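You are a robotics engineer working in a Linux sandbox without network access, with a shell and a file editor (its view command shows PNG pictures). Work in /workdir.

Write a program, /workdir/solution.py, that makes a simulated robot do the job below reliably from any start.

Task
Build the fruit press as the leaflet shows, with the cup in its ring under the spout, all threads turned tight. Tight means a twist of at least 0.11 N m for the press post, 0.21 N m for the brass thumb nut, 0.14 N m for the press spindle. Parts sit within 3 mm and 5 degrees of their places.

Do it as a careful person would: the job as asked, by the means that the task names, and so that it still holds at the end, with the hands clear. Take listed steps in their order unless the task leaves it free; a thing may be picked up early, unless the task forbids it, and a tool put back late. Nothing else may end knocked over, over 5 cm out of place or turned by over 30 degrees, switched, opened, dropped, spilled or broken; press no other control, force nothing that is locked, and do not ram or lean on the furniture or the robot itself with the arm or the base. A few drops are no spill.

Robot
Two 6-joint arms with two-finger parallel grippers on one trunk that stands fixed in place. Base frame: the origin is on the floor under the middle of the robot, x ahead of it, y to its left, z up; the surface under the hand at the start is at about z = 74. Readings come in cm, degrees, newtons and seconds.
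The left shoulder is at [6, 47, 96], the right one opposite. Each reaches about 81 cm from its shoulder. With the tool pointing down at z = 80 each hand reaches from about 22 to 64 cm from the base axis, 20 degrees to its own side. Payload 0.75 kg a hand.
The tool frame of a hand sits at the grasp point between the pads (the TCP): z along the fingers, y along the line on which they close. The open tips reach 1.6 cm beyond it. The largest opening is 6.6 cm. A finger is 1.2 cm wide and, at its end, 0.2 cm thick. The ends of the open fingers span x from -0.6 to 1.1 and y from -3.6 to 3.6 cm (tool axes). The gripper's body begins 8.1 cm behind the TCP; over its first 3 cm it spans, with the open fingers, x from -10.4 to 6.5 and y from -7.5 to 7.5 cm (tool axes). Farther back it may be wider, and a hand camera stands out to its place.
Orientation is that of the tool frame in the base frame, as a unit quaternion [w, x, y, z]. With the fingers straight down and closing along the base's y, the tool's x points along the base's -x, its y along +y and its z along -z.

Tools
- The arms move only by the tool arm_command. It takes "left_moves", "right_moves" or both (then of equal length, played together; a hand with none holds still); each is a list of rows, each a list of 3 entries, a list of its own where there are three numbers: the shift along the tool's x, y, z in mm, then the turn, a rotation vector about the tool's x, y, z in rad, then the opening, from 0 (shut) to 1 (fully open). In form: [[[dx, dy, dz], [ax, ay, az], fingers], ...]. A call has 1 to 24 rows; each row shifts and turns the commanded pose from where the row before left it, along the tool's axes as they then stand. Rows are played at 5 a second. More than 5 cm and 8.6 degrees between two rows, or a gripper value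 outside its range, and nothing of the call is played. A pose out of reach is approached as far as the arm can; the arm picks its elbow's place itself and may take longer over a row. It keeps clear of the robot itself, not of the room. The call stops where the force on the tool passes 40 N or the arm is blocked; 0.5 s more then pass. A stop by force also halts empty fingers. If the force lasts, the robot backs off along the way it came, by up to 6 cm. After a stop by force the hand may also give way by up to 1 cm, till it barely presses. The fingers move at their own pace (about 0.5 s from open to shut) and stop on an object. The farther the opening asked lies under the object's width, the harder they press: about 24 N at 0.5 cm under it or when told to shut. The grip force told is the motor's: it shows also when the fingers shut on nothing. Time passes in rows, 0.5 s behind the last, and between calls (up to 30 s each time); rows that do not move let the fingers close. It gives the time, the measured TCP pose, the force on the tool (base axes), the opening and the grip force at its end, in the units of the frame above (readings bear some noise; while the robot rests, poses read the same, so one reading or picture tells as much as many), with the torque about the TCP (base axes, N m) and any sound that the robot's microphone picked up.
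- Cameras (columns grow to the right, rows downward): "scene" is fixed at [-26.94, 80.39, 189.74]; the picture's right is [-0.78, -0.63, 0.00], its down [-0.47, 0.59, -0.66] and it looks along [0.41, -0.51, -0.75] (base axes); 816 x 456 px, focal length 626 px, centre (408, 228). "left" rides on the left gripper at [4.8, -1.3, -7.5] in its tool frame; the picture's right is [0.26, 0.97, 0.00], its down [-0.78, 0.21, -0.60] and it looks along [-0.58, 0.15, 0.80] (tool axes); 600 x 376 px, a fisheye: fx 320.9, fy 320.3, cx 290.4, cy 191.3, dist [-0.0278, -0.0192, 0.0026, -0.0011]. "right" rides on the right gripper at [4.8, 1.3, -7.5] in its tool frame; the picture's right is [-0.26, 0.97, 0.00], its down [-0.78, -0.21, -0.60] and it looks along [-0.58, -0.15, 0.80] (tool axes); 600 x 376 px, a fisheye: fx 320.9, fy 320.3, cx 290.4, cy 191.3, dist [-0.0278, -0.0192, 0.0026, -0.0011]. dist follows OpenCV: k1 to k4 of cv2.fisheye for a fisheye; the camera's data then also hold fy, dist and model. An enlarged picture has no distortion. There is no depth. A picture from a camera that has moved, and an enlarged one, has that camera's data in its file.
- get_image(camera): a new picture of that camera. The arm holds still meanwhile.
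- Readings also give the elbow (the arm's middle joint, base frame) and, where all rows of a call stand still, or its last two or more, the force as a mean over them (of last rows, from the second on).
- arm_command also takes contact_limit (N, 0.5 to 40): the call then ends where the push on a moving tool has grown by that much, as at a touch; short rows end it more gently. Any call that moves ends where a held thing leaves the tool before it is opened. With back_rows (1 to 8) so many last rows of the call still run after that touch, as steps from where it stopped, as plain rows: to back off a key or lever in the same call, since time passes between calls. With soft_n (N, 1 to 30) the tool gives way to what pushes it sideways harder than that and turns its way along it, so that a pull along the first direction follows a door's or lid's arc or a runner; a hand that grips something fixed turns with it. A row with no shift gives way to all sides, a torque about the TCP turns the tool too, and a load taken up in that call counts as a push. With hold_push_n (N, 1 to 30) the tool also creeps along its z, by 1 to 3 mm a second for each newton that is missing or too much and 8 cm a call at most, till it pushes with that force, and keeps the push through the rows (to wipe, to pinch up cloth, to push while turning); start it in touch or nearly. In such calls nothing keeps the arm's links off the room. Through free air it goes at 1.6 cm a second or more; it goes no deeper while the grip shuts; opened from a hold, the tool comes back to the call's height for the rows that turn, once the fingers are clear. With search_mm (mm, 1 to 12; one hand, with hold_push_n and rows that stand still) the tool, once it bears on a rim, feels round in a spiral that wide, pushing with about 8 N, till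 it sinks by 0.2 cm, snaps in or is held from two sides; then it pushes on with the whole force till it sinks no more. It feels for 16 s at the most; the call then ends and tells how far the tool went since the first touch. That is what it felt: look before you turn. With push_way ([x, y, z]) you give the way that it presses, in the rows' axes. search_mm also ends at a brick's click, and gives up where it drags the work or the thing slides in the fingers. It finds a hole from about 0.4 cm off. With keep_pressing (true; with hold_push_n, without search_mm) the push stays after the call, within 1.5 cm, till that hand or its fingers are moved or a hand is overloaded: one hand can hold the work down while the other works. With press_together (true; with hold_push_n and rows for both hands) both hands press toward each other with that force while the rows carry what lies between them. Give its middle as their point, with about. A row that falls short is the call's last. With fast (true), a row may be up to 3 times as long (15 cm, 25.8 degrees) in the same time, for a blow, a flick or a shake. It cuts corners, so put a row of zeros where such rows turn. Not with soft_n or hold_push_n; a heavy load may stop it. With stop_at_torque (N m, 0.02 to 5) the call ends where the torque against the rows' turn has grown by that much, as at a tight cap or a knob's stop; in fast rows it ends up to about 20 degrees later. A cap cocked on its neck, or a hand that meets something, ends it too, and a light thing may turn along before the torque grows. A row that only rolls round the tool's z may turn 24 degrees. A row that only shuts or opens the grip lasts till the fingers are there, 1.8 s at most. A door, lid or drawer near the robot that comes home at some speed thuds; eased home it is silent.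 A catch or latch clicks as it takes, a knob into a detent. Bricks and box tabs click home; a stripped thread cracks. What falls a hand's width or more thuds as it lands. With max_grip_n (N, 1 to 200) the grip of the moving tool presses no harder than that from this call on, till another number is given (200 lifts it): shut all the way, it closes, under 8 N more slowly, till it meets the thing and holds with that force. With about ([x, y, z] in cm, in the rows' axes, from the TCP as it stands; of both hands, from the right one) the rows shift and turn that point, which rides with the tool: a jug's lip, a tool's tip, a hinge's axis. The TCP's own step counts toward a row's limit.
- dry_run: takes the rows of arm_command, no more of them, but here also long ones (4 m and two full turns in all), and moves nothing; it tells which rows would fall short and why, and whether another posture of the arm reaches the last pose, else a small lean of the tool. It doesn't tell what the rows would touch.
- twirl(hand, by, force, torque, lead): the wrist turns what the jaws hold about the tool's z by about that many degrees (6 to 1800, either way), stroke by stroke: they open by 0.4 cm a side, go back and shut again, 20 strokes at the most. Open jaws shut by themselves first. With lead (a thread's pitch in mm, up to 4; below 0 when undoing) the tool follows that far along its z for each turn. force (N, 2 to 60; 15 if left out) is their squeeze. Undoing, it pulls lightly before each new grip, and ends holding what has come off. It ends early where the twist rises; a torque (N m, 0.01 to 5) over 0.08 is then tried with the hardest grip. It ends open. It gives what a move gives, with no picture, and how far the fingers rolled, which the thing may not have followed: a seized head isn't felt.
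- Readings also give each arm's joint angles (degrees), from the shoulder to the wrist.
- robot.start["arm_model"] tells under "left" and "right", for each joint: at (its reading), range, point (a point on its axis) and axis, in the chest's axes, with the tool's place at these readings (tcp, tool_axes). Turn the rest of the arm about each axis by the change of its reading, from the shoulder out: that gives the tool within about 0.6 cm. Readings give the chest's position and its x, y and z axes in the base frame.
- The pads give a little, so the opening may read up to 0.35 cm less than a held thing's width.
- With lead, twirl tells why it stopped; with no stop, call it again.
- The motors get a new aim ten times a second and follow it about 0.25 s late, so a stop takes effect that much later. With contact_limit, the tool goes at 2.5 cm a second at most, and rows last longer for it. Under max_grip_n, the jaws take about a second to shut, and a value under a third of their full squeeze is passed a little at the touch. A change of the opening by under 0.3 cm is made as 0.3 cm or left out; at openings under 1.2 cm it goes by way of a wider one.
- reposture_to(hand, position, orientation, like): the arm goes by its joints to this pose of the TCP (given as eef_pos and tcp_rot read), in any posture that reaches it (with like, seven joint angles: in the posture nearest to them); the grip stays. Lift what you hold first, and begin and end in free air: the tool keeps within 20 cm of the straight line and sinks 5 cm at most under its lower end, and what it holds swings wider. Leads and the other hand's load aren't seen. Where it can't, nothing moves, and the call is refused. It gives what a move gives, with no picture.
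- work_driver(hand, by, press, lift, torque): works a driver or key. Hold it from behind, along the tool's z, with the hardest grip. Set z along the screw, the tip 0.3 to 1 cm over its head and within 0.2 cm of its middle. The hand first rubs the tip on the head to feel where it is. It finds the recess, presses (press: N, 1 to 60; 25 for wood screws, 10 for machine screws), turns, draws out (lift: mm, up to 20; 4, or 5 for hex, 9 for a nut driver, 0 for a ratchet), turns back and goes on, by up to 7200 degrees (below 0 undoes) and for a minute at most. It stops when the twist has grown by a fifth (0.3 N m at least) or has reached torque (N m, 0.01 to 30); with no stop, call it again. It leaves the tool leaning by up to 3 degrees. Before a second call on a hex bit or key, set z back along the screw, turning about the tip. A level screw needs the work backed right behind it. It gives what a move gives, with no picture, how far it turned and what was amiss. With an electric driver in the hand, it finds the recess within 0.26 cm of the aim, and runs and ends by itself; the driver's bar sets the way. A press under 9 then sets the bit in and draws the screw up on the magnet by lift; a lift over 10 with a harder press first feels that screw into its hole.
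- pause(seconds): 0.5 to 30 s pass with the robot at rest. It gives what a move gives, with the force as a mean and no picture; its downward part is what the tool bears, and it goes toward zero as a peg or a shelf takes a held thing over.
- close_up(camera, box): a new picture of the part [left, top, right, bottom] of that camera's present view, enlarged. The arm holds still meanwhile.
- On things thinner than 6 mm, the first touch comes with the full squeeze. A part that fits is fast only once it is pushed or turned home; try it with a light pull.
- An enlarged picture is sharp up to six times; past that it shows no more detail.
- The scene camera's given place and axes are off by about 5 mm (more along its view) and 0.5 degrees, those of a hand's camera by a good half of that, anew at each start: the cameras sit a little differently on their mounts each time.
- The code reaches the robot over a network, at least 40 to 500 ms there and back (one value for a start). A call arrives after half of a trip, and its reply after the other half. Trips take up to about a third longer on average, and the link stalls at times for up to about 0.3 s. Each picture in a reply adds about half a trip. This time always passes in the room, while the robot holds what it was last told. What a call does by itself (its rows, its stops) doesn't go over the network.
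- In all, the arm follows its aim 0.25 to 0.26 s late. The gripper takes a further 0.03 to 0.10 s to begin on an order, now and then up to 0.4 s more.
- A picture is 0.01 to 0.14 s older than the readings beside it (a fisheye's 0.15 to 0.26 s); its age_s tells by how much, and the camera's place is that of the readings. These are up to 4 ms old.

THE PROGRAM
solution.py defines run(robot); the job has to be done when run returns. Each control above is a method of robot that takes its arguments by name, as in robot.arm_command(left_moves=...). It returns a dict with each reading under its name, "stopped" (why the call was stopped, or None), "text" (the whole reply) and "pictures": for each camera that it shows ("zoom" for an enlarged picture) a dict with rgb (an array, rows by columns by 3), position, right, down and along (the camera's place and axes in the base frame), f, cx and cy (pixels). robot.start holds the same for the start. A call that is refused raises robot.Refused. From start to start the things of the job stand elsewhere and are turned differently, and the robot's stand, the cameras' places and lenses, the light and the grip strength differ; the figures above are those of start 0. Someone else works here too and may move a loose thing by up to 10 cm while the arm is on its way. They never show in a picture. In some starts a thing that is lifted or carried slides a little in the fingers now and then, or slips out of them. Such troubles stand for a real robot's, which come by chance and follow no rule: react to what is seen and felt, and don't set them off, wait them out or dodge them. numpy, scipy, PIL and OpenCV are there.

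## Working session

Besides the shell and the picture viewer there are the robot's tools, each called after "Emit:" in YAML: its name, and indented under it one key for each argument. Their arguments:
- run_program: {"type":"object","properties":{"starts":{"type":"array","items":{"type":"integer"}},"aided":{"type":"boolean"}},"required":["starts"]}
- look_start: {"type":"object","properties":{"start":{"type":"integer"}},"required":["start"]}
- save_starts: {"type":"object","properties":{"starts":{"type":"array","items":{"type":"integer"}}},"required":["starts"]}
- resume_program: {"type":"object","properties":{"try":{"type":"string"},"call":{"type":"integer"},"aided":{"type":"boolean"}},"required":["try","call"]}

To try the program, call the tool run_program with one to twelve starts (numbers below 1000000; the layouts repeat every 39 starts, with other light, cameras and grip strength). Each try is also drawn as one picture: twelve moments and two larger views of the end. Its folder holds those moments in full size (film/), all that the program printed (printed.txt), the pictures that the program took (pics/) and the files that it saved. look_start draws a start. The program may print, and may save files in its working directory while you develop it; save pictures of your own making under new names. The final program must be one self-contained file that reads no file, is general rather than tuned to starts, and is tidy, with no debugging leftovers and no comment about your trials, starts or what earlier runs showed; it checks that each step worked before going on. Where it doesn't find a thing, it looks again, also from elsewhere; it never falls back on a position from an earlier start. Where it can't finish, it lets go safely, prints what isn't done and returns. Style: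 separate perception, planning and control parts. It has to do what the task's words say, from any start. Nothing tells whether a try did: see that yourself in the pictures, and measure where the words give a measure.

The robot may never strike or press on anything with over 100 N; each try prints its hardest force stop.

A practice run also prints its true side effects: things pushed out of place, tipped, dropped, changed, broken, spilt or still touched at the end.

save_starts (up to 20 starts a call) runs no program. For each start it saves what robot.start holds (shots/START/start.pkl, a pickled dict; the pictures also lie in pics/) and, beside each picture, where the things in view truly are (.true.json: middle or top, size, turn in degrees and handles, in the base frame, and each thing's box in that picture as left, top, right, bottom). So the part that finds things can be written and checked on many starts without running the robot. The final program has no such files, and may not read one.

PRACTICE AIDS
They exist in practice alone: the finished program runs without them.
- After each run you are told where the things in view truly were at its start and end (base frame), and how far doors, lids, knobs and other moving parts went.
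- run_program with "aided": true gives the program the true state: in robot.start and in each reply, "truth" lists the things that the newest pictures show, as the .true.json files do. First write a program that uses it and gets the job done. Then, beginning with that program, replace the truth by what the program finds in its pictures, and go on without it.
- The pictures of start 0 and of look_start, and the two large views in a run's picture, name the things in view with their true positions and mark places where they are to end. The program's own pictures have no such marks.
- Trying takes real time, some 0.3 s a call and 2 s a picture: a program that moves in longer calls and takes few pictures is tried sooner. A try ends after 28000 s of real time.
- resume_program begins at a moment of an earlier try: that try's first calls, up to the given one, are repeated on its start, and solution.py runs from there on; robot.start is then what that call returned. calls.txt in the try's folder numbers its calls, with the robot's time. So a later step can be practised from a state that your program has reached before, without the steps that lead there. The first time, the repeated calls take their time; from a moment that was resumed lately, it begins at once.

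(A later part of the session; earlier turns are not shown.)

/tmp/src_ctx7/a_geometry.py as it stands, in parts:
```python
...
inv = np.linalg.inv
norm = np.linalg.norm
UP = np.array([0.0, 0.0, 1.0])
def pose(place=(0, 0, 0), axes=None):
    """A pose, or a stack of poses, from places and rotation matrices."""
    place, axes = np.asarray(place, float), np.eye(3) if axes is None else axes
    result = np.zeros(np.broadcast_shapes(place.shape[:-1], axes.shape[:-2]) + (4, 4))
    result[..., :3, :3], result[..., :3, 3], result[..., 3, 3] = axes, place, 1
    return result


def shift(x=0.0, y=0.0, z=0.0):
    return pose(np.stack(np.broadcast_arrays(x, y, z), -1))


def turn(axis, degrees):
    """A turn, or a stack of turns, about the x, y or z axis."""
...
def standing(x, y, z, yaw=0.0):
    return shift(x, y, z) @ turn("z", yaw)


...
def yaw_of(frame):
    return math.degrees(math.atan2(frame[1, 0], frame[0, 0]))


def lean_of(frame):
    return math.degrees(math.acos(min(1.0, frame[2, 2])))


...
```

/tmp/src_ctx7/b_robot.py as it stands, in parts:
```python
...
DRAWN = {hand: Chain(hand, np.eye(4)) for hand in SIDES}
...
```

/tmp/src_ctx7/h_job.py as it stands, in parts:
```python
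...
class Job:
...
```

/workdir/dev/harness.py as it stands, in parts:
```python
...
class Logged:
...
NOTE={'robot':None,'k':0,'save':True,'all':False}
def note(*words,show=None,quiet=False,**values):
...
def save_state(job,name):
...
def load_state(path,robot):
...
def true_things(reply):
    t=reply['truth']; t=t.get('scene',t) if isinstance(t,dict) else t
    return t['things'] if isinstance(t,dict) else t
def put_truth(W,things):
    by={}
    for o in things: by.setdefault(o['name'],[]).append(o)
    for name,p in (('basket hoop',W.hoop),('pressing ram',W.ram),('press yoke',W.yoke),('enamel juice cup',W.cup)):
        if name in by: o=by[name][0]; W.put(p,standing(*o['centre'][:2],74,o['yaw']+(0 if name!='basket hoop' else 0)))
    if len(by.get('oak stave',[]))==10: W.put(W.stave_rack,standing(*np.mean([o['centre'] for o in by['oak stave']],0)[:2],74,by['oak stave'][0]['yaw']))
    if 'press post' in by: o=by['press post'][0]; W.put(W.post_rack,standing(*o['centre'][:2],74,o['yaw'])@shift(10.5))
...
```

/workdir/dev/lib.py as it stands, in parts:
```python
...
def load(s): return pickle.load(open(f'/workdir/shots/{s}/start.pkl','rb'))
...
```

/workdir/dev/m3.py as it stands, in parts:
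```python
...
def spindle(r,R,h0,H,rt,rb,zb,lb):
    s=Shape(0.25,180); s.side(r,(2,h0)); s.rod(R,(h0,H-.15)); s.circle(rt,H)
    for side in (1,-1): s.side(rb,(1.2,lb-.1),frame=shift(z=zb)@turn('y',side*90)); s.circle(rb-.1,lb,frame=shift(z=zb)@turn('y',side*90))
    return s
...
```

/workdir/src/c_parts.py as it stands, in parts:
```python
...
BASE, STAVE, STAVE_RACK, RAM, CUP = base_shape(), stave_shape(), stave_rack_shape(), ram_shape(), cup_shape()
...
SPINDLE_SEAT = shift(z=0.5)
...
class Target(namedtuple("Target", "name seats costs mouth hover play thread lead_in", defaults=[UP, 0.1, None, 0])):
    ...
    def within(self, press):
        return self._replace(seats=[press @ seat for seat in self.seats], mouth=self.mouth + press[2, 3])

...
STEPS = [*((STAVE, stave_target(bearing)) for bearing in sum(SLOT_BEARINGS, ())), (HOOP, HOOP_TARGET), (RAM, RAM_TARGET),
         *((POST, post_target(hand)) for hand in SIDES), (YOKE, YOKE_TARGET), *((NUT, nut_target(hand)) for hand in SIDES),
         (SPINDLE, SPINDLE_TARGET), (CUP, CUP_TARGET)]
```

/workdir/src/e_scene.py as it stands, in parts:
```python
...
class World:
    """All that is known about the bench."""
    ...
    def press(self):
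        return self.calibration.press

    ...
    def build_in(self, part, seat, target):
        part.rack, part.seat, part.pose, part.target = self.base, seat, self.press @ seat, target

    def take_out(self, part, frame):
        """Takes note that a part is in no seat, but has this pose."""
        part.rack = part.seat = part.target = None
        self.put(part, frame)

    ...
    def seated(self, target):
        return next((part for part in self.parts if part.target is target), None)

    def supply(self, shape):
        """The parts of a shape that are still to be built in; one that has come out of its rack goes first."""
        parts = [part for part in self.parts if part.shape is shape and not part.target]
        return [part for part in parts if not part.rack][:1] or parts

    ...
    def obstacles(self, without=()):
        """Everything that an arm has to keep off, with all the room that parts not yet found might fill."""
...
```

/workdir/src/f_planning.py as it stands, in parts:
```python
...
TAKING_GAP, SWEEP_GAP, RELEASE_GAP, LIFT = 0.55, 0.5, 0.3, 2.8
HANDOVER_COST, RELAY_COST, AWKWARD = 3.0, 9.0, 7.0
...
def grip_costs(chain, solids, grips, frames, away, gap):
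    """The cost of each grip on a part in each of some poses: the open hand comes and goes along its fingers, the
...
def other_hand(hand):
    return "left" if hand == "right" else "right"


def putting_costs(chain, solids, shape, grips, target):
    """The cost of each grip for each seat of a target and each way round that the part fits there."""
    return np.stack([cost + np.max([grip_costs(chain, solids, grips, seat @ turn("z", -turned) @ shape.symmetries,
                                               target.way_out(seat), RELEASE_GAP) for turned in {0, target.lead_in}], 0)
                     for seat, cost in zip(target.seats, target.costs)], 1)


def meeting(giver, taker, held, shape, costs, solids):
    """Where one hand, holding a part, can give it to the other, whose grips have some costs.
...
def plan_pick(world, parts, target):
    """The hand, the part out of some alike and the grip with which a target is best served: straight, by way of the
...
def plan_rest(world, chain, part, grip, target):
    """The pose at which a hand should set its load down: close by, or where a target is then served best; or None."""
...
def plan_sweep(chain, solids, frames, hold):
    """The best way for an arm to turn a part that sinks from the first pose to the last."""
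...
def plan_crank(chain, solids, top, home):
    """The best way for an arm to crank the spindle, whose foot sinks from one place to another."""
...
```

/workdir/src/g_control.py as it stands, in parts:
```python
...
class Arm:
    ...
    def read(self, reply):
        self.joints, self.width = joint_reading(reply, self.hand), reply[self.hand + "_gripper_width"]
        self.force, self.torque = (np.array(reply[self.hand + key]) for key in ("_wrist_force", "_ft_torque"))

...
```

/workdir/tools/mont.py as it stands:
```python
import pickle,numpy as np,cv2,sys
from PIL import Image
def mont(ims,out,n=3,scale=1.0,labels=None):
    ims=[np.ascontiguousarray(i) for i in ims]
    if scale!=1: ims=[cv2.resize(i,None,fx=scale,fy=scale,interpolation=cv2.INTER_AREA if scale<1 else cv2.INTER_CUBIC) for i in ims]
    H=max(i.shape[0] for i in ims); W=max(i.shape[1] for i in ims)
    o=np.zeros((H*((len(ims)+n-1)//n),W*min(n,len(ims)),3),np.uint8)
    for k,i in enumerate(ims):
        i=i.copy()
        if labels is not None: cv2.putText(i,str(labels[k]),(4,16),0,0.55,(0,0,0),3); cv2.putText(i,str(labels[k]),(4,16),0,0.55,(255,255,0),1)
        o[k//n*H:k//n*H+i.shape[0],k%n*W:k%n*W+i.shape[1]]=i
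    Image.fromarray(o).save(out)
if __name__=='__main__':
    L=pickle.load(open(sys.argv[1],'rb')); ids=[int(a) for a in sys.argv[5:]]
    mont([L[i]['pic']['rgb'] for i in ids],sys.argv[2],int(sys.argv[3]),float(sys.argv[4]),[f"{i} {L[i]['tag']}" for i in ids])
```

```bash
cd /workdir; cat dev/use.sh dev/harness.py dev/elog.py dev/e27.py dev/t18.py dev/lint.py; ls dev | head -120
```

```text
#!/bin/bash
# dev solution.py = src + harness + given experiment files
cd /workdir; cat src/*.py dev/harness.py "$@" > solution.py; echo "np.set_printoptions(suppress=True,linewidth=200,precision=2)" >> solution.py; python dev/lint.py solution.py
"""dev: logging proxy. exec'd after the src modules."""
import pickle,time,os,glob,json
class Logged:
    def __init__(s,robot,base=0):
        s.__dict__.update(_r=robot,calls=[],start=robot.start,Refused=robot.Refused,base=base,t=robot.start.get('t',0),last=robot.start)
    def __getattr__(s,name):
        if name.startswith('_'): raise AttributeError(name)
        f=getattr(s._r,name)
        def call(**kw):
            r=f(**kw); e={k:v for k,v in r.items() if k!='pictures'}
            e['pictures']={c:{**p,'rgb':cv2.imencode('.png',p['rgb'],[cv2.IMWRITE_PNG_COMPRESSION,1])[1]} for c,p in (r.get('pictures') or {}).items()}
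            s.calls.append(name); s.t=r.get('t',s.t); s.last=r
            with open('calls.pkl','ab') as o: pickle.dump((name,kw,e),o)
            if r.get('stopped'): print('   STOP',s.n,r['stopped'])
            if r.get('heard'): print('   HEARD',s.n,r['heard'])
            return r
        return call
    @property
    def n(s): return s.base+len(s.calls)
def read_calls(folder):
    out=[]
    with open(folder+'/calls.pkl','rb') as f:
        while True:
            try: out.append(pickle.load(f))
            except EOFError: return out
def unpack(e): return {**e,'pictures':{c:{**p,'rgb':cv2.imdecode(p['rgb'],1)} for c,p in e['pictures'].items()}}
NOTE={'robot':None,'k':0,'save':True,'all':False}
def note(*words,show=None,quiet=False,**values):
    r=NOTE['robot']; f=lambda v:('%.2f'%v if isinstance(v,float) else str(v.round(2) if isinstance(v,np.ndarray) else v))
    line=f"[{r.n if r else ''}] "+' '.join(map(str,words))+' '+' '.join(k+'='+f(v) for k,v in values.items())
    if show is not None and NOTE['save']:
        NOTE['k']+=1; os.makedirs('show',exist_ok=True); pic=show[0]; im=pic.rgb.copy()
        for shape,frame in zip(show[1::2],show[2::2]):
            P=shape.outline(moved(inv(frame),pic.camera[:3,3]))[0]; P=P[pic.shows(frame,P,shape.solids)]
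            for u in pic.pixels(moved(inv(pic.camera)@frame,P)): cv2.circle(im,tuple(np.round(u*16).astype(int).tolist()),14,(0,255,255),-1,cv2.LINE_AA,4)
        cv2.drawContours(im,cv2.findContours(pic.covered,cv2.RETR_EXTERNAL,cv2.CHAIN_APPROX_SIMPLE)[0],-1,(255,0,255),1)
        cv2.imwrite('show/%04d_%s.jpg'%(r.n if r else NOTE['k'],'_'.join(map(str,words)).replace(' ','')),im[...,::-1],[cv2.IMWRITE_JPEG_QUALITY,88])
    if NOTE['save']:
        with open('notes.txt','a') as o: o.write(line+'\n')
    if NOTE['all']: print(line)
def save_state(job,name):
    r=job.robot
    class P(pickle.Pickler):
        def persistent_id(s,o):
            if o is r: return 'robot'
            if isinstance(o,Zoom): return 'zoom'
            for k,v in globals().items():
                if isinstance(v,Shape) and v is o: return k
            if isinstance(o,Target):
                for k,(_,t) in enumerate(STEPS):
                    if t is o: return k
        def reducer_override(s,o):
            if type(o).__name__ in ('Job','Arm','World','Eyes','Part','Calibration','Chain'): return (dict,(),None,None,iter({**o.__dict__,'__cls':type(o).__name__}.items()))
            if isinstance(o,Picture) and o is not job.eyes.scene: return (type(None),())
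            if isinstance(o,Picture): return (dict,(),None,None,iter({'__cls':'Picture',**{k:getattr(o,k) for k in ('stated','focal','centre','size')}}.items()))
            if isinstance(o,tuple) and hasattr(o,'_fields'): return (dict,([('__nt',type(o).__name__),('v',list(o))],))
            return NotImplemented
    os.makedirs('state',exist_ok=True)
    with open(f'state/{r.n}_{name}.pkl','wb') as f: P(f).dump(job)
def load_state(path,robot):
    class U(pickle.Unpickler):
        def persistent_load(s,k): return STEPS[k][1] if isinstance(k,int) else robot if k=='robot' else Zoom(pickle.load(open('/workdir/shots/0/start.pkl','rb'))['pictures']['left']) if k=='zoom' else globals()[k]
    memo={}
    def fix(o):
        if id(o) in memo: return memo[id(o)]
        if isinstance(o,dict) and '__cls' in o:
            n=memo[id(o)]=object.__new__(globals()[o['__cls']]); n.__dict__.update({k:fix(v) for k,v in o.items() if k!='__cls'}); return n
        if isinstance(o,dict) and '__nt' in o: return globals()[o['__nt']](*map(fix,o['v']))
        if isinstance(o,dict): n=memo[id(o)]={}; n.update({k:fix(v) for k,v in o.items()}); return n
        if isinstance(o,list): n=memo[id(o)]=[]; n.extend(map(fix,o)); return n
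        return o
    root=U(open(path,'rb')).load(); return fix(root)
def true_things(reply):
    t=reply['truth']; t=t.get('scene',t) if isinstance(t,dict) else t
    return t['things'] if isinstance(t,dict) else t
def put_truth(W,things):
    by={}
    for o in things: by.setdefault(o['name'],[]).append(o)
    for name,p in (('basket hoop',W.hoop),('pressing ram',W.ram),('press yoke',W.yoke),('enamel juice cup',W.cup)):
        if name in by: o=by[name][0]; W.put(p,standing(*o['centre'][:2],74,o['yaw']+(0 if name!='basket hoop' else 0)))
    if len(by.get('oak stave',[]))==10: W.put(W.stave_rack,standing(*np.mean([o['centre'] for o in by['oak stave']],0)[:2],74,by['oak stave'][0]['yaw']))
    if 'press post' in by: o=by['press post'][0]; W.put(W.post_rack,standing(*o['centre'][:2],74,o['yaw'])@shift(10.5))
def pack_picture(p):
    d={k:v for k,v in p.__dict__.items() if k not in('light','colours','rgb','covered','loads')}
    return d,cv2.imencode('.png',p.rgb,[cv2.IMWRITE_PNG_COMPRESSION,1])[1],cv2.imencode('.png',p.covered)[1]
def unpack_picture(t):
    p=object.__new__(Picture); p.__dict__.update(t[0]); p.rgb=cv2.imdecode(t[1],1); p.covered=cv2.imdecode(t[2],0)
    p.light=cv2.GaussianBlur((p.rgb/np.float32(128))**np.float32(2.2),(0,0),0.8); return p
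def dump_case(tag,pictures,**kw):
    if NOTE['save']:
        os.makedirs('cases',exist_ok=True); r=NOTE['robot']
        pickle.dump(dict(kw,pictures=[pack_picture(p) for p in pictures]),open('cases/%04d_%s.pkl'%(r.n,tag.replace(' ','')),'wb'))
def load_case(path):
    c=pickle.load(open(path,'rb')); c['pictures']=[unpack_picture(t) for t in c['pictures']]; return c
_measure=Eyes.measure
def _dumping_measure(s,part,pictures,guess,*a,**k):
    out=_measure(s,part,pictures,guess,*a,**k); arm=[x for x in s.arms.values() if x.load is part]
    dump_case(('held_' if arm else 'placed_')+part.name,pictures,guess=guess,args=a,out=out,tool=arm[0].tool if arm else None,press=s.world.press); return out
Eyes.measure=_dumping_measure
class Replay:
    class Refused(Exception): pass
    class End(Exception): pass
    def __init__(s,folder,n): s.log=read_calls(folder); s.n=n; s.last=unpack(s.log[n-1][2]); s.start=s.last
    def __getattr__(s,name):
        if name.startswith('_'): raise AttributeError(name)
        def call(**kw):
            if s.n>=len(s.log) or s.log[s.n][0]!=name: raise s.End(f'{s.n} {name}')
            s.n+=1; s.last=unpack(s.log[s.n-1][2]); return s.last
        return call
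def replay(folder,state):
    path=glob.glob(folder+'/state/'+state+'*')[0]
    r=NOTE['robot']=Replay(folder,int(os.path.basename(path).split('_')[0])); return r,load_state(path,r)
def tr(robot,name):
    o=[o for o in true_things(robot.last) if o['name']==name]
    return (o[0]['centre'],o[0]['yaw'],o[0]['tilt']) if o else None
def log(arm,tag,name='press post'):
    r=arm.robot; print(r.n,tag,tr(r,name),'F',arm.force.round(0),'T',arm.torque,'trail',arm._command-arm.joints,'w',arm.width,r.last.get(arm.hand+'_gripper_force'),'z %.2f yaw %.1f'%(arm.tool[2,3],yaw_of(arm.tool)))
def resume(robot,path):
    path=glob.glob('/workdir/runs/'+path.replace('/','*/state/')+'*')[0]
    robot=NOTE['robot']=Logged(robot,int(os.path.basename(path).split('_')[0])); return robot,load_state(path,robot)
_resume=resume
def resume(robot,path):
    robot,job=_resume(robot,path)
    for a in job.arms.values(): a.__dict__.setdefault('sent_opening',a.opening)
    job.world.__dict__.setdefault('unknown',[]); return robot,job
import traceback
exec(open('/workdir/dev/e25.py').read().split('def run(')[0])
def twist_test(job,part,target):
    W=job.world; thread=target.thread; home=W.press@part.seat
    sweep=max(s for s in [plan_sweep(a.chain,W.obstacles([part]),[home],thread.hold) for a in job.arms.values()] if s); arm=job.arms[sweep.hand]
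    other=job.other(arm)
    if Space(arm.chain,other.solids).clearance(arm.chain.joints_for(sweep.tools(home,sweep.bearings))).min()<3: job.park(other)
    span=min(45,np.ptp(sweep.bearings)); B=sweep.bearings[len(sweep.bearings)//2]+span/2-np.arange(0,span+1,3); T=sweep.tools(home,B); arm.opening=opening_for(thread.hold.width,SWEEP_GAP)
    job.go(arm,arm.chain.joints_for(T[0]@shift(z=-2))); arm.line(T[0],0.4)
    for shut in (0,1):
        if shut: arm.open_to(0)
        out=[]
        for t in T[1:]: arm.trace(t[None],0.7,free=False); out.append((arm.torque[2],arm.width,(arm.chain.joints_for(t)-arm.joints)[5]))
        out=np.array(out); note('twist',part.name,shut,tilt=sweep.tilt,grip=job.robot.last[arm.hand+'_gripper_force'],T=out[:,0],w=out[:,1],lag=out[:,2])
        arm.open_to(opening_for(thread.hold.width,SWEEP_GAP)); arm.trace(T[::-1],1.0)
    for limit in (0.25,0.3,0.35,0.4,0.45):
        arm.open_to(0); ok=arm.trace(T[1:13],0.7,free=False,stop_at_torque=limit); note('peak',part.name,limit,stopped=not ok,T=arm.torque[2])
        arm.open_to(opening_for(thread.hold.width,SWEEP_GAP))
        if not ok: arm.get_in_step()
        arm.trace(T[gap_between(T,arm.tool)[1].argmin()::-1],1.0)
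        if ok: break
    job.let_go(arm,part)
def preview(job):
    W=job.world; part=W.spindle
    _,hand,part,(variant,grip)=plan=plan_pick(W,[part],SPINDLE_TARGET); arm=job.arms[hand]; arm.opening=opening_for(grip.width,TAKING_GAP)
    note('preview',hand,cost=plan.cost)
    job.go(arm,arm.chain.joints_for(part.pose@variant@grip.tool@shift(z=-5))); job.eyes.locate(hand,part); job.park(arm)
def run(robot):
    robot=NOTE['robot']=Logged(robot); job=Job(robot); job.wake(); W=job.world
    def step(name,f):
        if any(a.load for a in job.arms.values()): return
        t=robot.t
        try: f(); print(name,'ok %d'%(robot.t-t),end='; '); save_state(job,name); return True
        except Exception as e:
            print('\nFAIL',name,robot.n,repr(e) if isinstance(e,Stuck) else traceback.format_exc()[-700:]); save_state(job,'stuck'+name)
            try:
                for a in job.arms.values():
                    if not a.in_step: a.get_in_step()
                    if not a.load and not a.opening: a.open_to(min(6.6,a.width+1)); a.withdraw(5,0.4)
            except Exception as e: print(repr(e))
    def threaded(parts,t,test=False):
        p=job.fit_part([p for p in parts if p.rack is W.post_rack],t); job.screw_home(p,t)
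        if test: twist_test(job,p,t)
    ok=step('survey',job.survey); dump_case('survey',job.pictures,values=job.calibration.values,truth=true_things(robot.start))
    if not ok: return
    step('ram',lambda:job.fit_part([W.ram],RAM_TARGET))
    if all([step(h+'post',lambda:threaded(W.posts,post_target(h),h=='left')) for h in SIDES]) and step('yoke',lambda:job.fit_part([W.yoke],YOKE_TARGET)):
        for h in SIDES: step(h+'nut',lambda:threaded(W.nuts,nut_target(h),True))
        if step('spindle',lambda:job.fit_part([W.spindle],SPINDLE_TARGET)): step('crank',lambda:crank_test(job,35 if abs(W.press[0,3]-46)<1 else 14))
    step('cup',lambda:job.fit_part([W.cup],CUP_TARGET))
    for a in job.arms.values(): step('park',lambda:job.park(a))
t0=__import__('time').time()
exec(open('/workdir/dev/lib.py').read())
print('load',time.time()-t0,{k:len(v.grips) for k,v in dict(STAVE=STAVE,RAM=RAM,CUP=CUP,HOOP=HOOP,YOKE=YOKE,POST=POST,NUT=NUT,SPINDLE=SPINDLE).items()})
B=pickle.load(open('dev/bases.pkl','rb')); LAY=pickle.load(open('dev/layouts.pkl','rb'))
class Cal: pass
def world(s):
    c=Cal(); c.press=standing(*B[s][:2,3],74); W=World(c); put_truth(W,LAY[s]); W.surveyed=True; W.leaflet.pose=c.press@shift(60,0,-50); return W
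def rate(W,parts,seat,lift,hover):
    sh=parts[0].shape; out={}
    for h in SIDES:
        src=grip_costs(h,W.obstacles(parts if len(parts)==1 else ()),sh.grips,np.concatenate([p.pose@sh.symmetries for p in parts]),(0,0,lift),0.55).min(1)
        dst=grip_costs(h,W.obstacles(parts),sh.grips,W.press@seat@(sh.symmetries if sh is not SPINDLE else turn('z',np.arange(0,360,20))),hover,0.25).min(1)
        if sh is STAVE: dst=np.minimum(dst,.5+grip_costs(h,W.obstacles(parts),sh.grips,W.press@shift(z=1.15)@seat@sh.symmetries,(0,0,1.8),0.25).min(1))
        if sh is YOKE: src=np.minimum(src,1+grip_costs(h,W.obstacles(parts),sh.grips,np.concatenate([parts[0].pose@sh.symmetries@shift(z=1.05)@turn('x',a)@shift(z=-.9) for a in (-10,10)]),(0,0,1.5),0.55).min(1))
        out[h]=(src.min(),dst.min(),(src+dst).min())
    d=min(out,key=lambda h:out[h][2]); c=out[d][2]
    if c<6: return d[0]+'%.0f'%c
    a=min(out,key=lambda h:out[h][0]); b=min(out,key=lambda h:out[h][1]); return '[%s%.0f|%s%.0f>%s%.0f]'%(d[0],c,a[0],out[a][0],b[0],out[b][1])
if __name__=='__main__':
  for s in sorted(range(39),key=lambda s:(round(B[s][0,3]/5),B[s][1,3])):
    W=world(s); r=[]; todo=list(W.staves)
    for b in sum(SLOT_BEARINGS,()):
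        seat=turn('z',b)@shift(SLOT_RADIUS,0,TRAY_FLOOR); r.append(rate(W,todo,seat,2.5,(0,0,3))); p=todo.pop(0); p.pose=W.press@seat
    r.append('/')
    for p,seat,lift,hover in ((W.hoop,shift(z=14.15),1.5,(0,0,2.5)),(W.ram,shift(z=5.65),1.5,(0,0,11)),(W.posts[1],shift(0,10.8,6.77+1.3),2.5,(0,0,1)),(W.posts[0],shift(0,-10.8,6.77+1.3),2.5,(0,0,1)),(W.yoke,standing(0,0,17.97,90),1.5,(0,0,3.6)),
        (W.nuts[1],shift(0,10.8,20.5),1.5,(0,0,1)),(W.nuts[0],shift(0,-10.8,20.5),1.5,(0,0,1)),(W.spindle,shift(z=19.9),2.5,(0,0,1)),(W.cup,shift(-12.2,0,1.2),1.5,(-4,0,.3))):
        if p is W.spindle: p.pose=W.post_rack.pose@SPINDLE_SEAT@turn('z',90)
        r.append(p.name[0].upper()+rate(W,[p],seat,lift,hover)); p.pose=W.press@seat
    print(s,B[s][:2,3].round(0),' '.join(f'{k}:{x}' for k,x in enumerate(r) if '[' in x or x[-1] in '345'),flush=True)
print(time.time()-t0)
import sys,symtable,builtins,ast
src=open(sys.argv[1]).read(); top=symtable.symtable(src,'s','exec')
known={s.get_name() for s in top.get_symbols() if s.is_assigned() or s.is_imported() or s.is_namespace()}|set(dir(builtins))
used=set()
def walk(t):
    for s in t.get_symbols():
        if s.is_referenced() and (s.is_global() or t is top):
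            used.add(s.get_name())
            if s.get_name() not in known: print('undefined',s.get_name(),'in',t.get_name(),t.get_lineno())
        if len(sys.argv)>2 and t.get_type()=='function' and s.is_local() and not s.is_referenced() and s.get_name() not in('_','self','.0') and not any(s.get_name() in [x.get_name() for x in c.get_symbols() if x.is_free()] for c in t.get_children()): print('unused local',s.get_name(),'in',t.get_name(),t.get_lineno())
    for c in t.get_children(): walk(c)
walk(top)
if len(sys.argv)>2:
    print('unused globals',sorted(known-used-set(dir(builtins))))
    tree=ast.parse(src); attrs={n.attr for n in ast.walk(tree) if isinstance(n,ast.Attribute) and isinstance(n.ctx,ast.Load)}
    print('unused methods',[c.name+'.'+f.name for c in tree.body if isinstance(c,ast.ClassDef) for f in c.body if isinstance(f,ast.FunctionDef) and f.name not in attrs and not f.name.startswith('__')])
    print('unused attrs',sorted({n.attr for n in ast.walk(tree) if isinstance(n,ast.Attribute) and isinstance(n.ctx,ast.Store)}-attrs))
Ms.pkl
a.txt
bases.pkl
e1.py
e10.py
e11.py
e12.py
e2.py
e20.py
e21.py
e22.py
e23.py
e24.py
e25.py
e26.py
e27.py
e28.py
e3.py
e4.py
e5.py
e6.py
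e7.py
e8.py
e9.py
ed.py
elog.py
fit_cup.pkl
fit_hoop.pkl
fit_rack.pkl
fit_ram.pkl
fit_stave.pkl
fit_yoke.pkl
harness.py
k0.py
layouts.pkl
lib.py
lint.py
m0.py
m1.py
m2.py
m3.py
m4.py
m_base.py
m_parts.py
mounts.pkl
old
sh.py
sight.pkl
sight2.pkl
t1.py
t10.py
t11.py
t12.py
t13.py
t14.py
t15.py
t16.py
t17.py
t18.py
t19.py
t2.py
t20.py
t21.py
t22.py
t23.py
t24.py
t25.py
t26.py
t27.py
t28.py
t29.py
t3.py
t30.py
t31.py
t32.py
t33.py
t34.py
t35.py
t36.py
t37.py
t38.py
t39.py
t4.py
t40.py
t41.py
t42.py
t43.py
t44.py
t45.py
t46.py
t47.py
t48.py
t49.py
t5.py
t50.py
t51.py
t52.py
t53.py
t54.py
t55.py
t56.py
t57.py
t6.py
t60.py
t61.py
t62.py
t7.py
t8.py
t9.py
tw.sh
use.sh
```

```bash
cd /workdir; cat dev/lib.py; cat dev/e28.py | head -30; cat dev/t56.py; cat > dev/e30.py <<'EOF'
import traceback
def tr(robot,name):
    if 'truth' not in robot.last: return None
    o=[o for o in true_things(robot.last) if o['name']==name]
    return (o[0]['centre'],o[0]['yaw'],o[0]['tilt']) if o else None
_run,_install,_survey=run,Job.install,Job.survey
def _timed(f,name):
    def g(job,*a):
        t=job.robot.t; n=name(*a)
        try: f(job,*a)
        except Exception as e:
            print('\n FAIL',n,job.robot.n,end=' '); save_state(job,'stuck'+n)
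            if not isinstance(e,(Stuck,job.robot.Refused)): print(traceback.format_exc()[-1100:])
            raise
        print(n,'%d'%(job.robot.t-t),end='; '); save_state(job,n); note('DONE',n)
    return g
Job.install=_timed(_install,lambda s,t:t.name.replace('stave at ','s').replace(' degrees','').replace(' ',''))
Job.survey=_timed(_survey,lambda:'survey')
def run(robot):
    NOTE['robot']=robot=Logged(robot); t0=time.process_time()
    _run(robot); print('\ncalls',robot.n,'cpu %d'%(time.process_time()-t0))
EOF
dev/use.sh dev/e30.py; cat src/*.py > /tmp/s.py; python dev/lint.py /tmp/s.py x
```

```text
"""dev: loads the src modules into one namespace, plus drawing helpers"""
import glob,sys,pickle,json,time
sys.path.insert(0,'/workdir/tools')
for _f in sorted(glob.glob('/workdir/src/*.py')): exec(compile(open(_f).read(),_f,'exec'))
from mont import mont
np.set_printoptions(suppress=True,linewidth=200,precision=2)
def load(s): return pickle.load(open(f'/workdir/shots/{s}/start.pkl','rb'))
def truth(s,cam='scene'): return json.load(open(glob.glob(f'/workdir/shots/{s}/pics/*{cam}.true.json')[0]))
def draw(pic,items,s=1.0,colour=(0,255,255),crop=None):
    im=cv2.resize(pic.rgb,None,fx=s,fy=s,interpolation=cv2.INTER_CUBIC); allu=[]
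    for shape,frame in items:
        P=shape.outline(moved(inv(frame),pic.camera[:3,3]))[0]; P=P[pic.shows(frame,P,shape.solids)]
        for u in (pic.pixels(moved(inv(pic.camera)@frame,P))+0.5)*s-0.5:
            cv2.circle(im,tuple(np.round(u*16).astype(int)),12,colour,-1,cv2.LINE_AA,4); allu.append(u)
    cs,_=cv2.findContours(cv2.resize(pic.covered,None,fx=s,fy=s),cv2.RETR_EXTERNAL,cv2.CHAIN_APPROX_SIMPLE); cv2.drawContours(im,cs,-1,(255,0,255),1)
    if crop and allu:
        c=np.mean([np.min(allu,0),np.max(allu,0)],0); im=cv2.getRectSubPix(im,(crop,crop),tuple(map(float,np.round(c)+.5*(1-crop%2))))
    return im
exec(open('/workdir/dev/harness.py').read())
def run_pictures(folder,cal,upto=10**9):
    out=[]
    for i,(n,kw,e) in enumerate(read_calls(folder)[:upto]):
        if 'left_joint angles' in e: last=e
        if n=='close_up' and kw['camera'] in SIDES:
            h=kw['camera']; p=Picture(unpack(e)['pictures']['zoom']); p.hand,p.joints,p.n,p.reply=h,joint_reading(last,h),i+1,last
            p.camera=cal.chains[h].camera(p.joints); p.robot_solids=[]; p.anchored=None; p.loads=[]
            for sign in (1,-1): p.cover(moved(inv(cal.chains[h].mount), finger_corners(last[h+'_gripper_width'], sign, (1.7, -4.4, -5.6))), 0.012 * p.focal)
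            out.append(p)
    return out

def calibrated(name):
    mounts,press,S=pickle.load(open('/workdir/dev/sight2.pkl','rb'))[name]; cal=Calibration(mounts); cal.expect(press[:2,3],2)
    for s in S: cal.add(*s[:4])
    return cal
def run(robot):
    robot=NOTE['robot']=Logged(robot); job=Job(robot); job.wake(); W=job.world
    try: job.survey()
    except Stuck as e: print('STUCK',e)
    dump_case('survey',job.pictures,values=job.calibration.values,truth=true_things(robot.start)); save_state(job,'survey')
    print(len(job.pictures),'t',robot.t)
    part=W.spindle
    if part.pose is None: return
    at=moved(part.pose,(0,0,5)); pics=[]
    for arm in sorted(job.arms.values(),key=lambda a:norm(a.chain.stand[:3,3]-at)):
        eyes=[]
        for d in ((24,),(17,20),(17,20)):
            if len(pics)<4 and job.look_at(arm,at,d,eyes):
                p=job.eyes.photograph(arm.hand,moved(part.pose,SPINDLE.corners),0.1,[part]); pics.append(p); eyes.append(p.camera[:3,3])
        job.park(arm)
    dump_case('close',pics,guess=part.pose,press=W.press)
exec(open('/workdir/dev/t44.py').read().split("if __name__")[0])
K=[(0,0,0),(0,0,8),(4,0,8),(-4,0,8)]
for folder in sorted(glob.glob('/workdir/runs/035_*')):
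    g=glob.glob(folder+'/cases/*close*')
    if not g: continue
    c=load_case(g[0]); G=c['guess']; job=load_state(glob.glob(folder+'/state/*survey*')[0],None); W=job.world
    for sh,dg in ((.7,7),(.3,4)): G=fit_shape(c['pictures'][1:3],SPINDLE,G,spread_about(G,pose(moved(G,SPINDLE.middle)),sh,dg)).pose
    W.spindle.pose=G; t1=time.process_time()
    for p,h in zip(W.posts,SIDES): W.build_in(p,shift(0,SIDES[h]*STUD_SPAN,LUG_TOP))
    for p,h in zip(W.nuts,SIDES): W.build_in(p,shift(0,SIDES[h]*STUD_SPAN,19.72))
    for p,b in zip(W.staves,sum(SLOT_BEARINGS,())): W.build_in(p,stave_target(b).seats[0])
    for p,T in ((W.hoop,HOOP_TARGET),(W.ram,RAM_TARGET),(W.yoke,YOKE_TARGET)): W.build_in(p,T.seats[0])
    try:
        pk=plan_pick(W,[W.spindle],SPINDLE_TARGET); g=pk.grip[1]; tool=W.spindle.pose@pk.grip[0]@g.tool
        print(folder[-7:],'%.1fs'%(time.process_time()-t1),moved(W.spindle.pose,K)[:,2]-74,pk.hand,'cost %.1f'%pk.cost,g.width,moved(g.tool,(.3,0,1)),'in part %.0f'%(180-lean_of(g.tool)),'tilt %.0f'%(180-lean_of(tool)),'tip z',moved(tool,[(.3,g.width/2+.55,1.6),(.3,-g.width/2-.55,1.6)])[:,2]-74)
    except Stuck as e: print(folder[-7:],e,moved(W.spindle.pose,K))
unused local twist in between 116
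unused local half in corners_of 176
unused local frame in placed 182
unused local z in finger_section 265
unused local along in finger_section 265
unused local opening in finger_corners 272
unused local sign in finger_corners 272
unused local opening in finger_balls 277
unused local opening in hand_solids 296
unused local wider in hand_solids 296
unused local near in hand_solids 296
unused local left in hand_solids 296
unused local right in hand_solids 296
unused local outer in hand_solids 296
unused local middle in balls_in 327
unused local colour in paint 395
unused local z in paint 395
unused local cost in grip 398
unused local balls in grip 398
unused local hidden in layer 910
unused local slopes in layer 910
unused local across in layer 910
unused local rows in __init__ 955
unused local k in genexpr 1020
unused local name in _racked 1069
unused local shape in _racked 1069
unused local rack in contents 1079
unused local shape in supply 1116
unused local without in part_solids 1121
unused local shape in confirmed 1156
unused local doubt in confirmed 1156
unused local balls in find_shape 1165
undefined note in align_scene 1231
unused local area in sight_press 1248
unused local yaws in sight_press 1248
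undefined note in sight_press 1248
undefined note in at_press 1267
undefined note in measure 1280
unused local pads in measure_load 1291
undefined note in locate 1300
undefined note in search 1331
unused local picture in _racked_spindle 1350
unused local enough in clearance 1378
unused local tool in clearance 1378
undefined note in side_view 1470
unused local k in genexpr 1523
unused local chain in putting_costs 1541
unused local solids in putting_costs 1541
unused local shape in putting_costs 1541
unused local grips in putting_costs 1541
unused local seat in putting_costs 1541
unused local in_the_way in meeting 1548
unused local balls in meeting 1548
unused local space in entry 1700
unused local tools in entry 1700
unused local stations in resampled 1750
unused local marks in resampled 1750
undefined note in approach 1917
unused local start in __init__ 1965
undefined note in close_on 2122
undefined note in lift 2144
undefined note in pick_up 2158
undefined note in hand_over 2183
undefined note in set_down 2203
undefined note in choose_seat 2216
unused local shape in look_at_seat 2239
unused local points in look_at_seat 2239
undefined note in put_in 2253
undefined note in slide_in 2286
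undefined note in inspect 2298
undefined note in stroke 2334
undefined tr in stroke 2334
undefined note in screw_home 2359
undefined note in push_round 2401
unused local ends in crank_home 2421
undefined note in crank_home 2421
undefined note in persist 2470
unused globals ['run']
unused methods []
unused attrs ['pictures']
```

```bash
cd /workdir; cat > dev/t63.py <<'EOF'
exec(open('/workdir/dev/lib.py').read())
NOTE['save']=False
B=pickle.load(open('dev/bases.pkl','rb')); LAY=pickle.load(open('dev/layouts.pkl','rb'))
class Cal: pass
def world(s):
    c=Cal(); c.press=standing(*B[s][:2,3],74); c.chains=DRAWN; W=World(c); put_truth(W,LAY[s]); W.surveyed=True; W.leaflet.pose=c.press@shift(25,-28,0)
    W.spindle.pose=W.post_rack.pose@SPINDLE_SEAT@turn('z',90)
    for f in glob.glob('/workdir/runs/035_*start%d'%s)+glob.glob('/workdir/runs/035_*_%d'%s):
        g=glob.glob(f+'/state/*survey*')
        if g:
            O=load_state(g[0],None).world
            if O.spindle.pose is not None: W.spindle.pose=O.spindle.pose
            if O.leaflet.pose is not None: W.leaflet.pose=O.leaflet.pose
    return W
def step(W,shape,target):
    out=''; held=None
    for attempt in range(6):
        if held is None:
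            pk=plan_pick(W,W.supply(shape),target)
            if not np.isfinite(pk.cost): return out+'NOGRIP'
            out+='%s%.0f'%(pk.hand[0],pk.cost); part=pk.part; held=(pk.hand,pk.grip); W.take_out(part,None)
        hand,grip=held; T=target.within(W.press)
        c=putting_costs(DRAWN[hand],W.obstacles(),shape,[grip],T)[0].min()
        if c<=AWKWARD:
            W.build_in(part,target.home,target); return out+('' if len(out)<3 else '=%.0f'%c)
        o=other_hand(hand); costs=putting_costs(DRAWN[o],W.obstacles(),shape,shape.grips,T).min((1,2))
        met=meeting(DRAWN[hand],DRAWN[o],grip,shape,np.where(costs<AWKWARD-1,costs,np.inf),W.obstacles())
        if met: held=(o,met[2]); out+='>H'; continue
        spot=plan_rest(W,DRAWN[hand],part,grip,target)
        if spot is None: return out+'NOREST'
        part.pose=spot; held=None; out+='>R%s'%(inv(W.press)@spot)[:2,3].round(0)
    return out+'LOOP'
if __name__=='__main__':
  for s in map(int,sys.argv[1:]):
    W=world(s); r=[]; t0=time.process_time(); worst=0
    for k,(shape,target) in enumerate(STEPS):
        t1=time.process_time(); x=step(W,shape,target); worst=max(worst,time.process_time()-t1)
        if len(x)>2 or x[1]>'3': r.append(f"{target.name.replace('stave at ','s').replace(' degrees','')}:{x}")
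        part=W.seated(target)
        if not part: W.build_in(W.supply(shape)[0],target.home,target); part=W.seated(target)
        if target.thread:
            ends=[W.press@target.seats[0],W.press@target.home]
            if target.thread.hold:
                sw=[x for x in [plan_sweep(c,W.obstacles([part]),ends,target.thread.hold) for c in DRAWN.values()] if x]
                if not sw: r.append(target.name+':NOSWEEP')
                elif np.ptp(max(sw).bearings)<90: r.append(target.name+':span%d'%np.ptp(max(sw).bearings))
            else:
                cr=[x for x in [plan_crank(c,W.obstacles([part]),ends[0][:3,3],ends[1][:3,3]) for c in DRAWN.values()] if x]
                r.append('crank:'+('%s%d'%(max(cr).hand[0],max(cr).tilt) if cr else 'NONE'))
    print(s,B[s][:2,3].round(0),'%ds/%d'%(time.process_time()-t0,worst),' '.join(r),flush=True)
EOF
ls runs | grep 035 | head -3; export OMP_NUM_THREADS=1 OPENBLAS_NUM_THREADS=1; (timeout 560 python dev/t63.py 0 16 34 38 24 19 > /tmp/a1.txt 2>&1 &  timeout 560 python dev/t63.py 22 11 17 33 36 21 > /tmp/a2.txt 2>&1; wait); cat /tmp/a1.txt /tmp/a2.txt
```

```text
035_start0
035_start1
035_start14
0 [41. 10.] 5s/1 spindle:NOGRIP crank:l5
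16 [52. 11.] 9s/2 hoop:r4>H=2 yoke:r5>H=3 left nut:r9>R[-19. -15.]l0=0 right nut:span75 crank:l25
34 [40. 15.] 5s/1 spindle:r4 crank:l0
38 [57. 14.] 6s/3 hoop:r5>H=2 yoke:l4 right nut:span45 spindle:r6>H=3 crank:l30 cup:NOGRIP
24 [54. 11.] 10s/3 hoop:r4>H=2 yoke:r5>H=3 left nut:r9>R[-19. -15.]l0=0 right nut:span50 spindle:r6>H=3 crank:l30
19 [52. -5.] 8s/2 s-18:l3>H=0 s-54:l3>H=0 s-90:l3>H=0 crank:r35
22 [56. -5.] 9s/2 s18:l6>H=4 s-18:l4>H=1 s-54:l4>H=1 s-90:l3>H=1 s162:l4>H=1 s126:l4>H=1 s90:l4 left nut:span80 crank:r45
11 [56.  7.] 11s/4 s-18:l4 hoop:r4>H=2 yoke:r5>H=3 left nut:r9>R[-19. -15.]l0=0 right nut:span65 spindle:r5 crank:l40
17 [56. 10.] 10s/4 hoop:r4>H=2 right post:span75 left nut:r9>R[-19. -15.]l0=0 right nut:span25 spindle:r6>H=3 crank:l35
33 [52. 16.] 8s/2 hoop:r4>H=2 yoke:l4 spindle:l6 crank:l15
36 [41.  4.] 5s/1 crank:l15
21 [52.  5.] 6s/1 yoke:r4 left nut:r5 crank:l35
```

```bash
cd /workdir; export OMP_NUM_THREADS=1 OPENBLAS_NUM_THREADS=1; (timeout 560 python dev/t63.py 1 2 3 4 5 6 7 8 9 10 12 13 14 15 > /tmp/a1.txt 2>&1 &  timeout 560 python dev/t63.py 18 20 23 25 26 27 28 29 30 31 32 35 37 > /tmp/a2.txt 2>&1; wait); cat /tmp/a1.txt /tmp/a2.txt
cat > /tmp/t.py <<'EOF'
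exec(open('/workdir/dev/t63.py').read().split("if __name__")[0])
for s in (38,24,33,11,3):
    W=world(s); print(s,W.press[:2,3],W.cup.pose[:3,3],'rack',W.stave_rack.pose[:2,3],yaw_of(W.stave_rack.pose),'ram',W.ram.pose[:2,3],'dist',norm(W.cup.pose[:2,3]-[6,47]))
    for st in W.staves: W.take_out(st,None)
    W.take_out(W.ram,None)
    c=grip_costs(DRAWN['left'],W.obstacles([W.cup]),CUP.grips,W.cup.pose@CUP.symmetries,LIFT*UP,TAKING_GAP); print(c.min(1).round(1)); 
    c=grip_costs(DRAWN['left'],[],CUP.grips,W.cup.pose@CUP.symmetries,LIFT*UP,TAKING_GAP); print(c.min(1).round(1)); 
print([round(180-lean_of(g.tool)) for g in CUP.grips])
EOF
python /tmp/t.py
```

```text
1 [47.  5.] 4s/1 spindle:NOGRIP crank:l25
2 [46.  3.] 4s/1 crank:l25
3 [41. -1.] 5s/1 crank:r25
4 [41.  1.] 4s/1 spindle:NOGRIP crank:r25
5 [50. -1.] 8s/2 s-18:l3>H=1 s-54:l3>H=0 s-90:l3>H=0 crank:r40
6 [45.  0.] 6s/1 crank:r30
7 [40.  1.] 5s/1 spindle:NOGRIP crank:l20
8 [50.  4.] 3s/0 spindle:NOGRIP crank:l35
9 [52.  0.] 7s/1 s-18:l3>H=1 s-54:l3>H=0 s-90:l3>H=0 crank:r45
10 [46. 17.] 8s/2 hoop:r4>H=2 yoke:r6>H=2 spindle:l4 crank:l0
12 [46. 10.] 5s/1 hoop:r4 yoke:r4 crank:l15
13 [47.  5.] 4s/1 crank:l25
14 [55.  6.] 7s/2 hoop:r4>H=2 yoke:r5>H=3 left nut:r9>R[-19. -15.]l0=0 right nut:span85 spindle:NOGRIP crank:l40
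15 [47.  9.] 5s/1 yoke:r4 crank:l15
18 [46.  5.] 4s/1 crank:l25
20 [46.  7.] 4s/1 crank:l20
23 [46.  5.] 4s/1 crank:l25
25 [45. 10.] 5s/1 yoke:r6>H=3 crank:l15
26 [50. 12.] 7s/1 hoop:r4>H=2 yoke:l5 crank:l20
27 [42. -0.] 5s/1 crank:r25
28 [53.  0.] 6s/1 s-18:l4>H=1 s-54:l3>H=0 s-90:l3>H=0 crank:r45
29 [44.  9.] 4s/1 spindle:NOGRIP crank:l15
30 [51. 15.] 8s/2 hoop:r4>H=2 yoke:r5>H=3 left nut:l4 spindle:r9 crank:l15
31 [56.  8.] 10s/4 hoop:r6>H=2 yoke:r5>H=3 left nut:r9>R[-19. -15.]l0=0 right nut:span50 spindle:r5 crank:l35
32 [41. -3.] 6s/1 crank:r20
35 [41.  7.] 4s/1 crank:l10
37 [46. 10.] 5s/1 hoop:r4 yoke:r4 crank:l15
38 [57.04 13.99] [73.  20.5 74. ] rack [57.3  46.45] -93.0 ram [42.8 36.3] dist 72.05032963144582
[inf inf inf inf inf inf inf inf inf inf inf inf inf inf inf inf inf inf inf inf]
[1.9 1.9 inf inf inf inf inf inf inf inf inf inf inf inf inf 2.3 1.9 1.8 1.9 2. ]
24 [53.87 10.57] [77.  33.4 74. ] rack [58.28 41.44] -84.0 ram [44.4 34.6] dist 72.29080162786964
[inf inf inf inf inf inf inf inf inf inf inf inf inf inf inf 2.6 2.2 2.1 2.9 inf]
[2.2 2.2 inf inf inf inf inf inf inf inf inf inf inf inf inf 2.6 2.2 2.1 2.2 2.1]
33 [51.56 16.06] [72.6 27.7 74. ] rack [52.74 42.7 ] -92.0 ram [38.6 48.3] dist 69.34010383609184
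[inf 1.5 0.6 3.  inf inf inf inf inf inf inf inf inf 1.2 0.6 0.6 0.7 0.8 0.9 1.3]
[1.  0.7 0.6 3.  inf inf inf inf inf inf inf inf inf 1.2 0.6 0.6 0.7 0.8 0.9 0.9]
11 [56.12  6.61] [71.3 30.1 74. ] rack [58.2 33.9] -88.0 ram [43.6 39.4] dist 67.45146403155383
[inf inf 0.3 0.6 inf inf inf inf inf inf inf 2.6 0.6 0.2 0.3 0.4 0.5 3.6 inf inf]
[0.6 0.4 0.3 0.6 inf inf inf inf inf inf inf 2.6 0.6 0.2 0.3 0.4 0.4 0.5 0.6 0.7]
3 [41.33 -1.1 ] [63.2 15.  74. ] rack [42.61 28.76] -96.00000000000001 ram [28.3 24.1] dist 65.54265786493556
[inf 0.4 0.3 0.2 1.3 inf inf inf inf inf 1.8 0.3 0.2 0.2 0.3 0.4 0.4 0.5 0.6 0.8]
[0.6 0.4 0.3 0.2 1.3 inf inf inf inf inf 1.8 0.3 0.2 0.2 0.3 0.4 0.4 0.5 0.6 0.7]
[60, 50, 40, 30, 20, 10, 0, 5, 10, 15, 20, 25, 30, 35, 40, 45, 50, 55, 60, 65]
```

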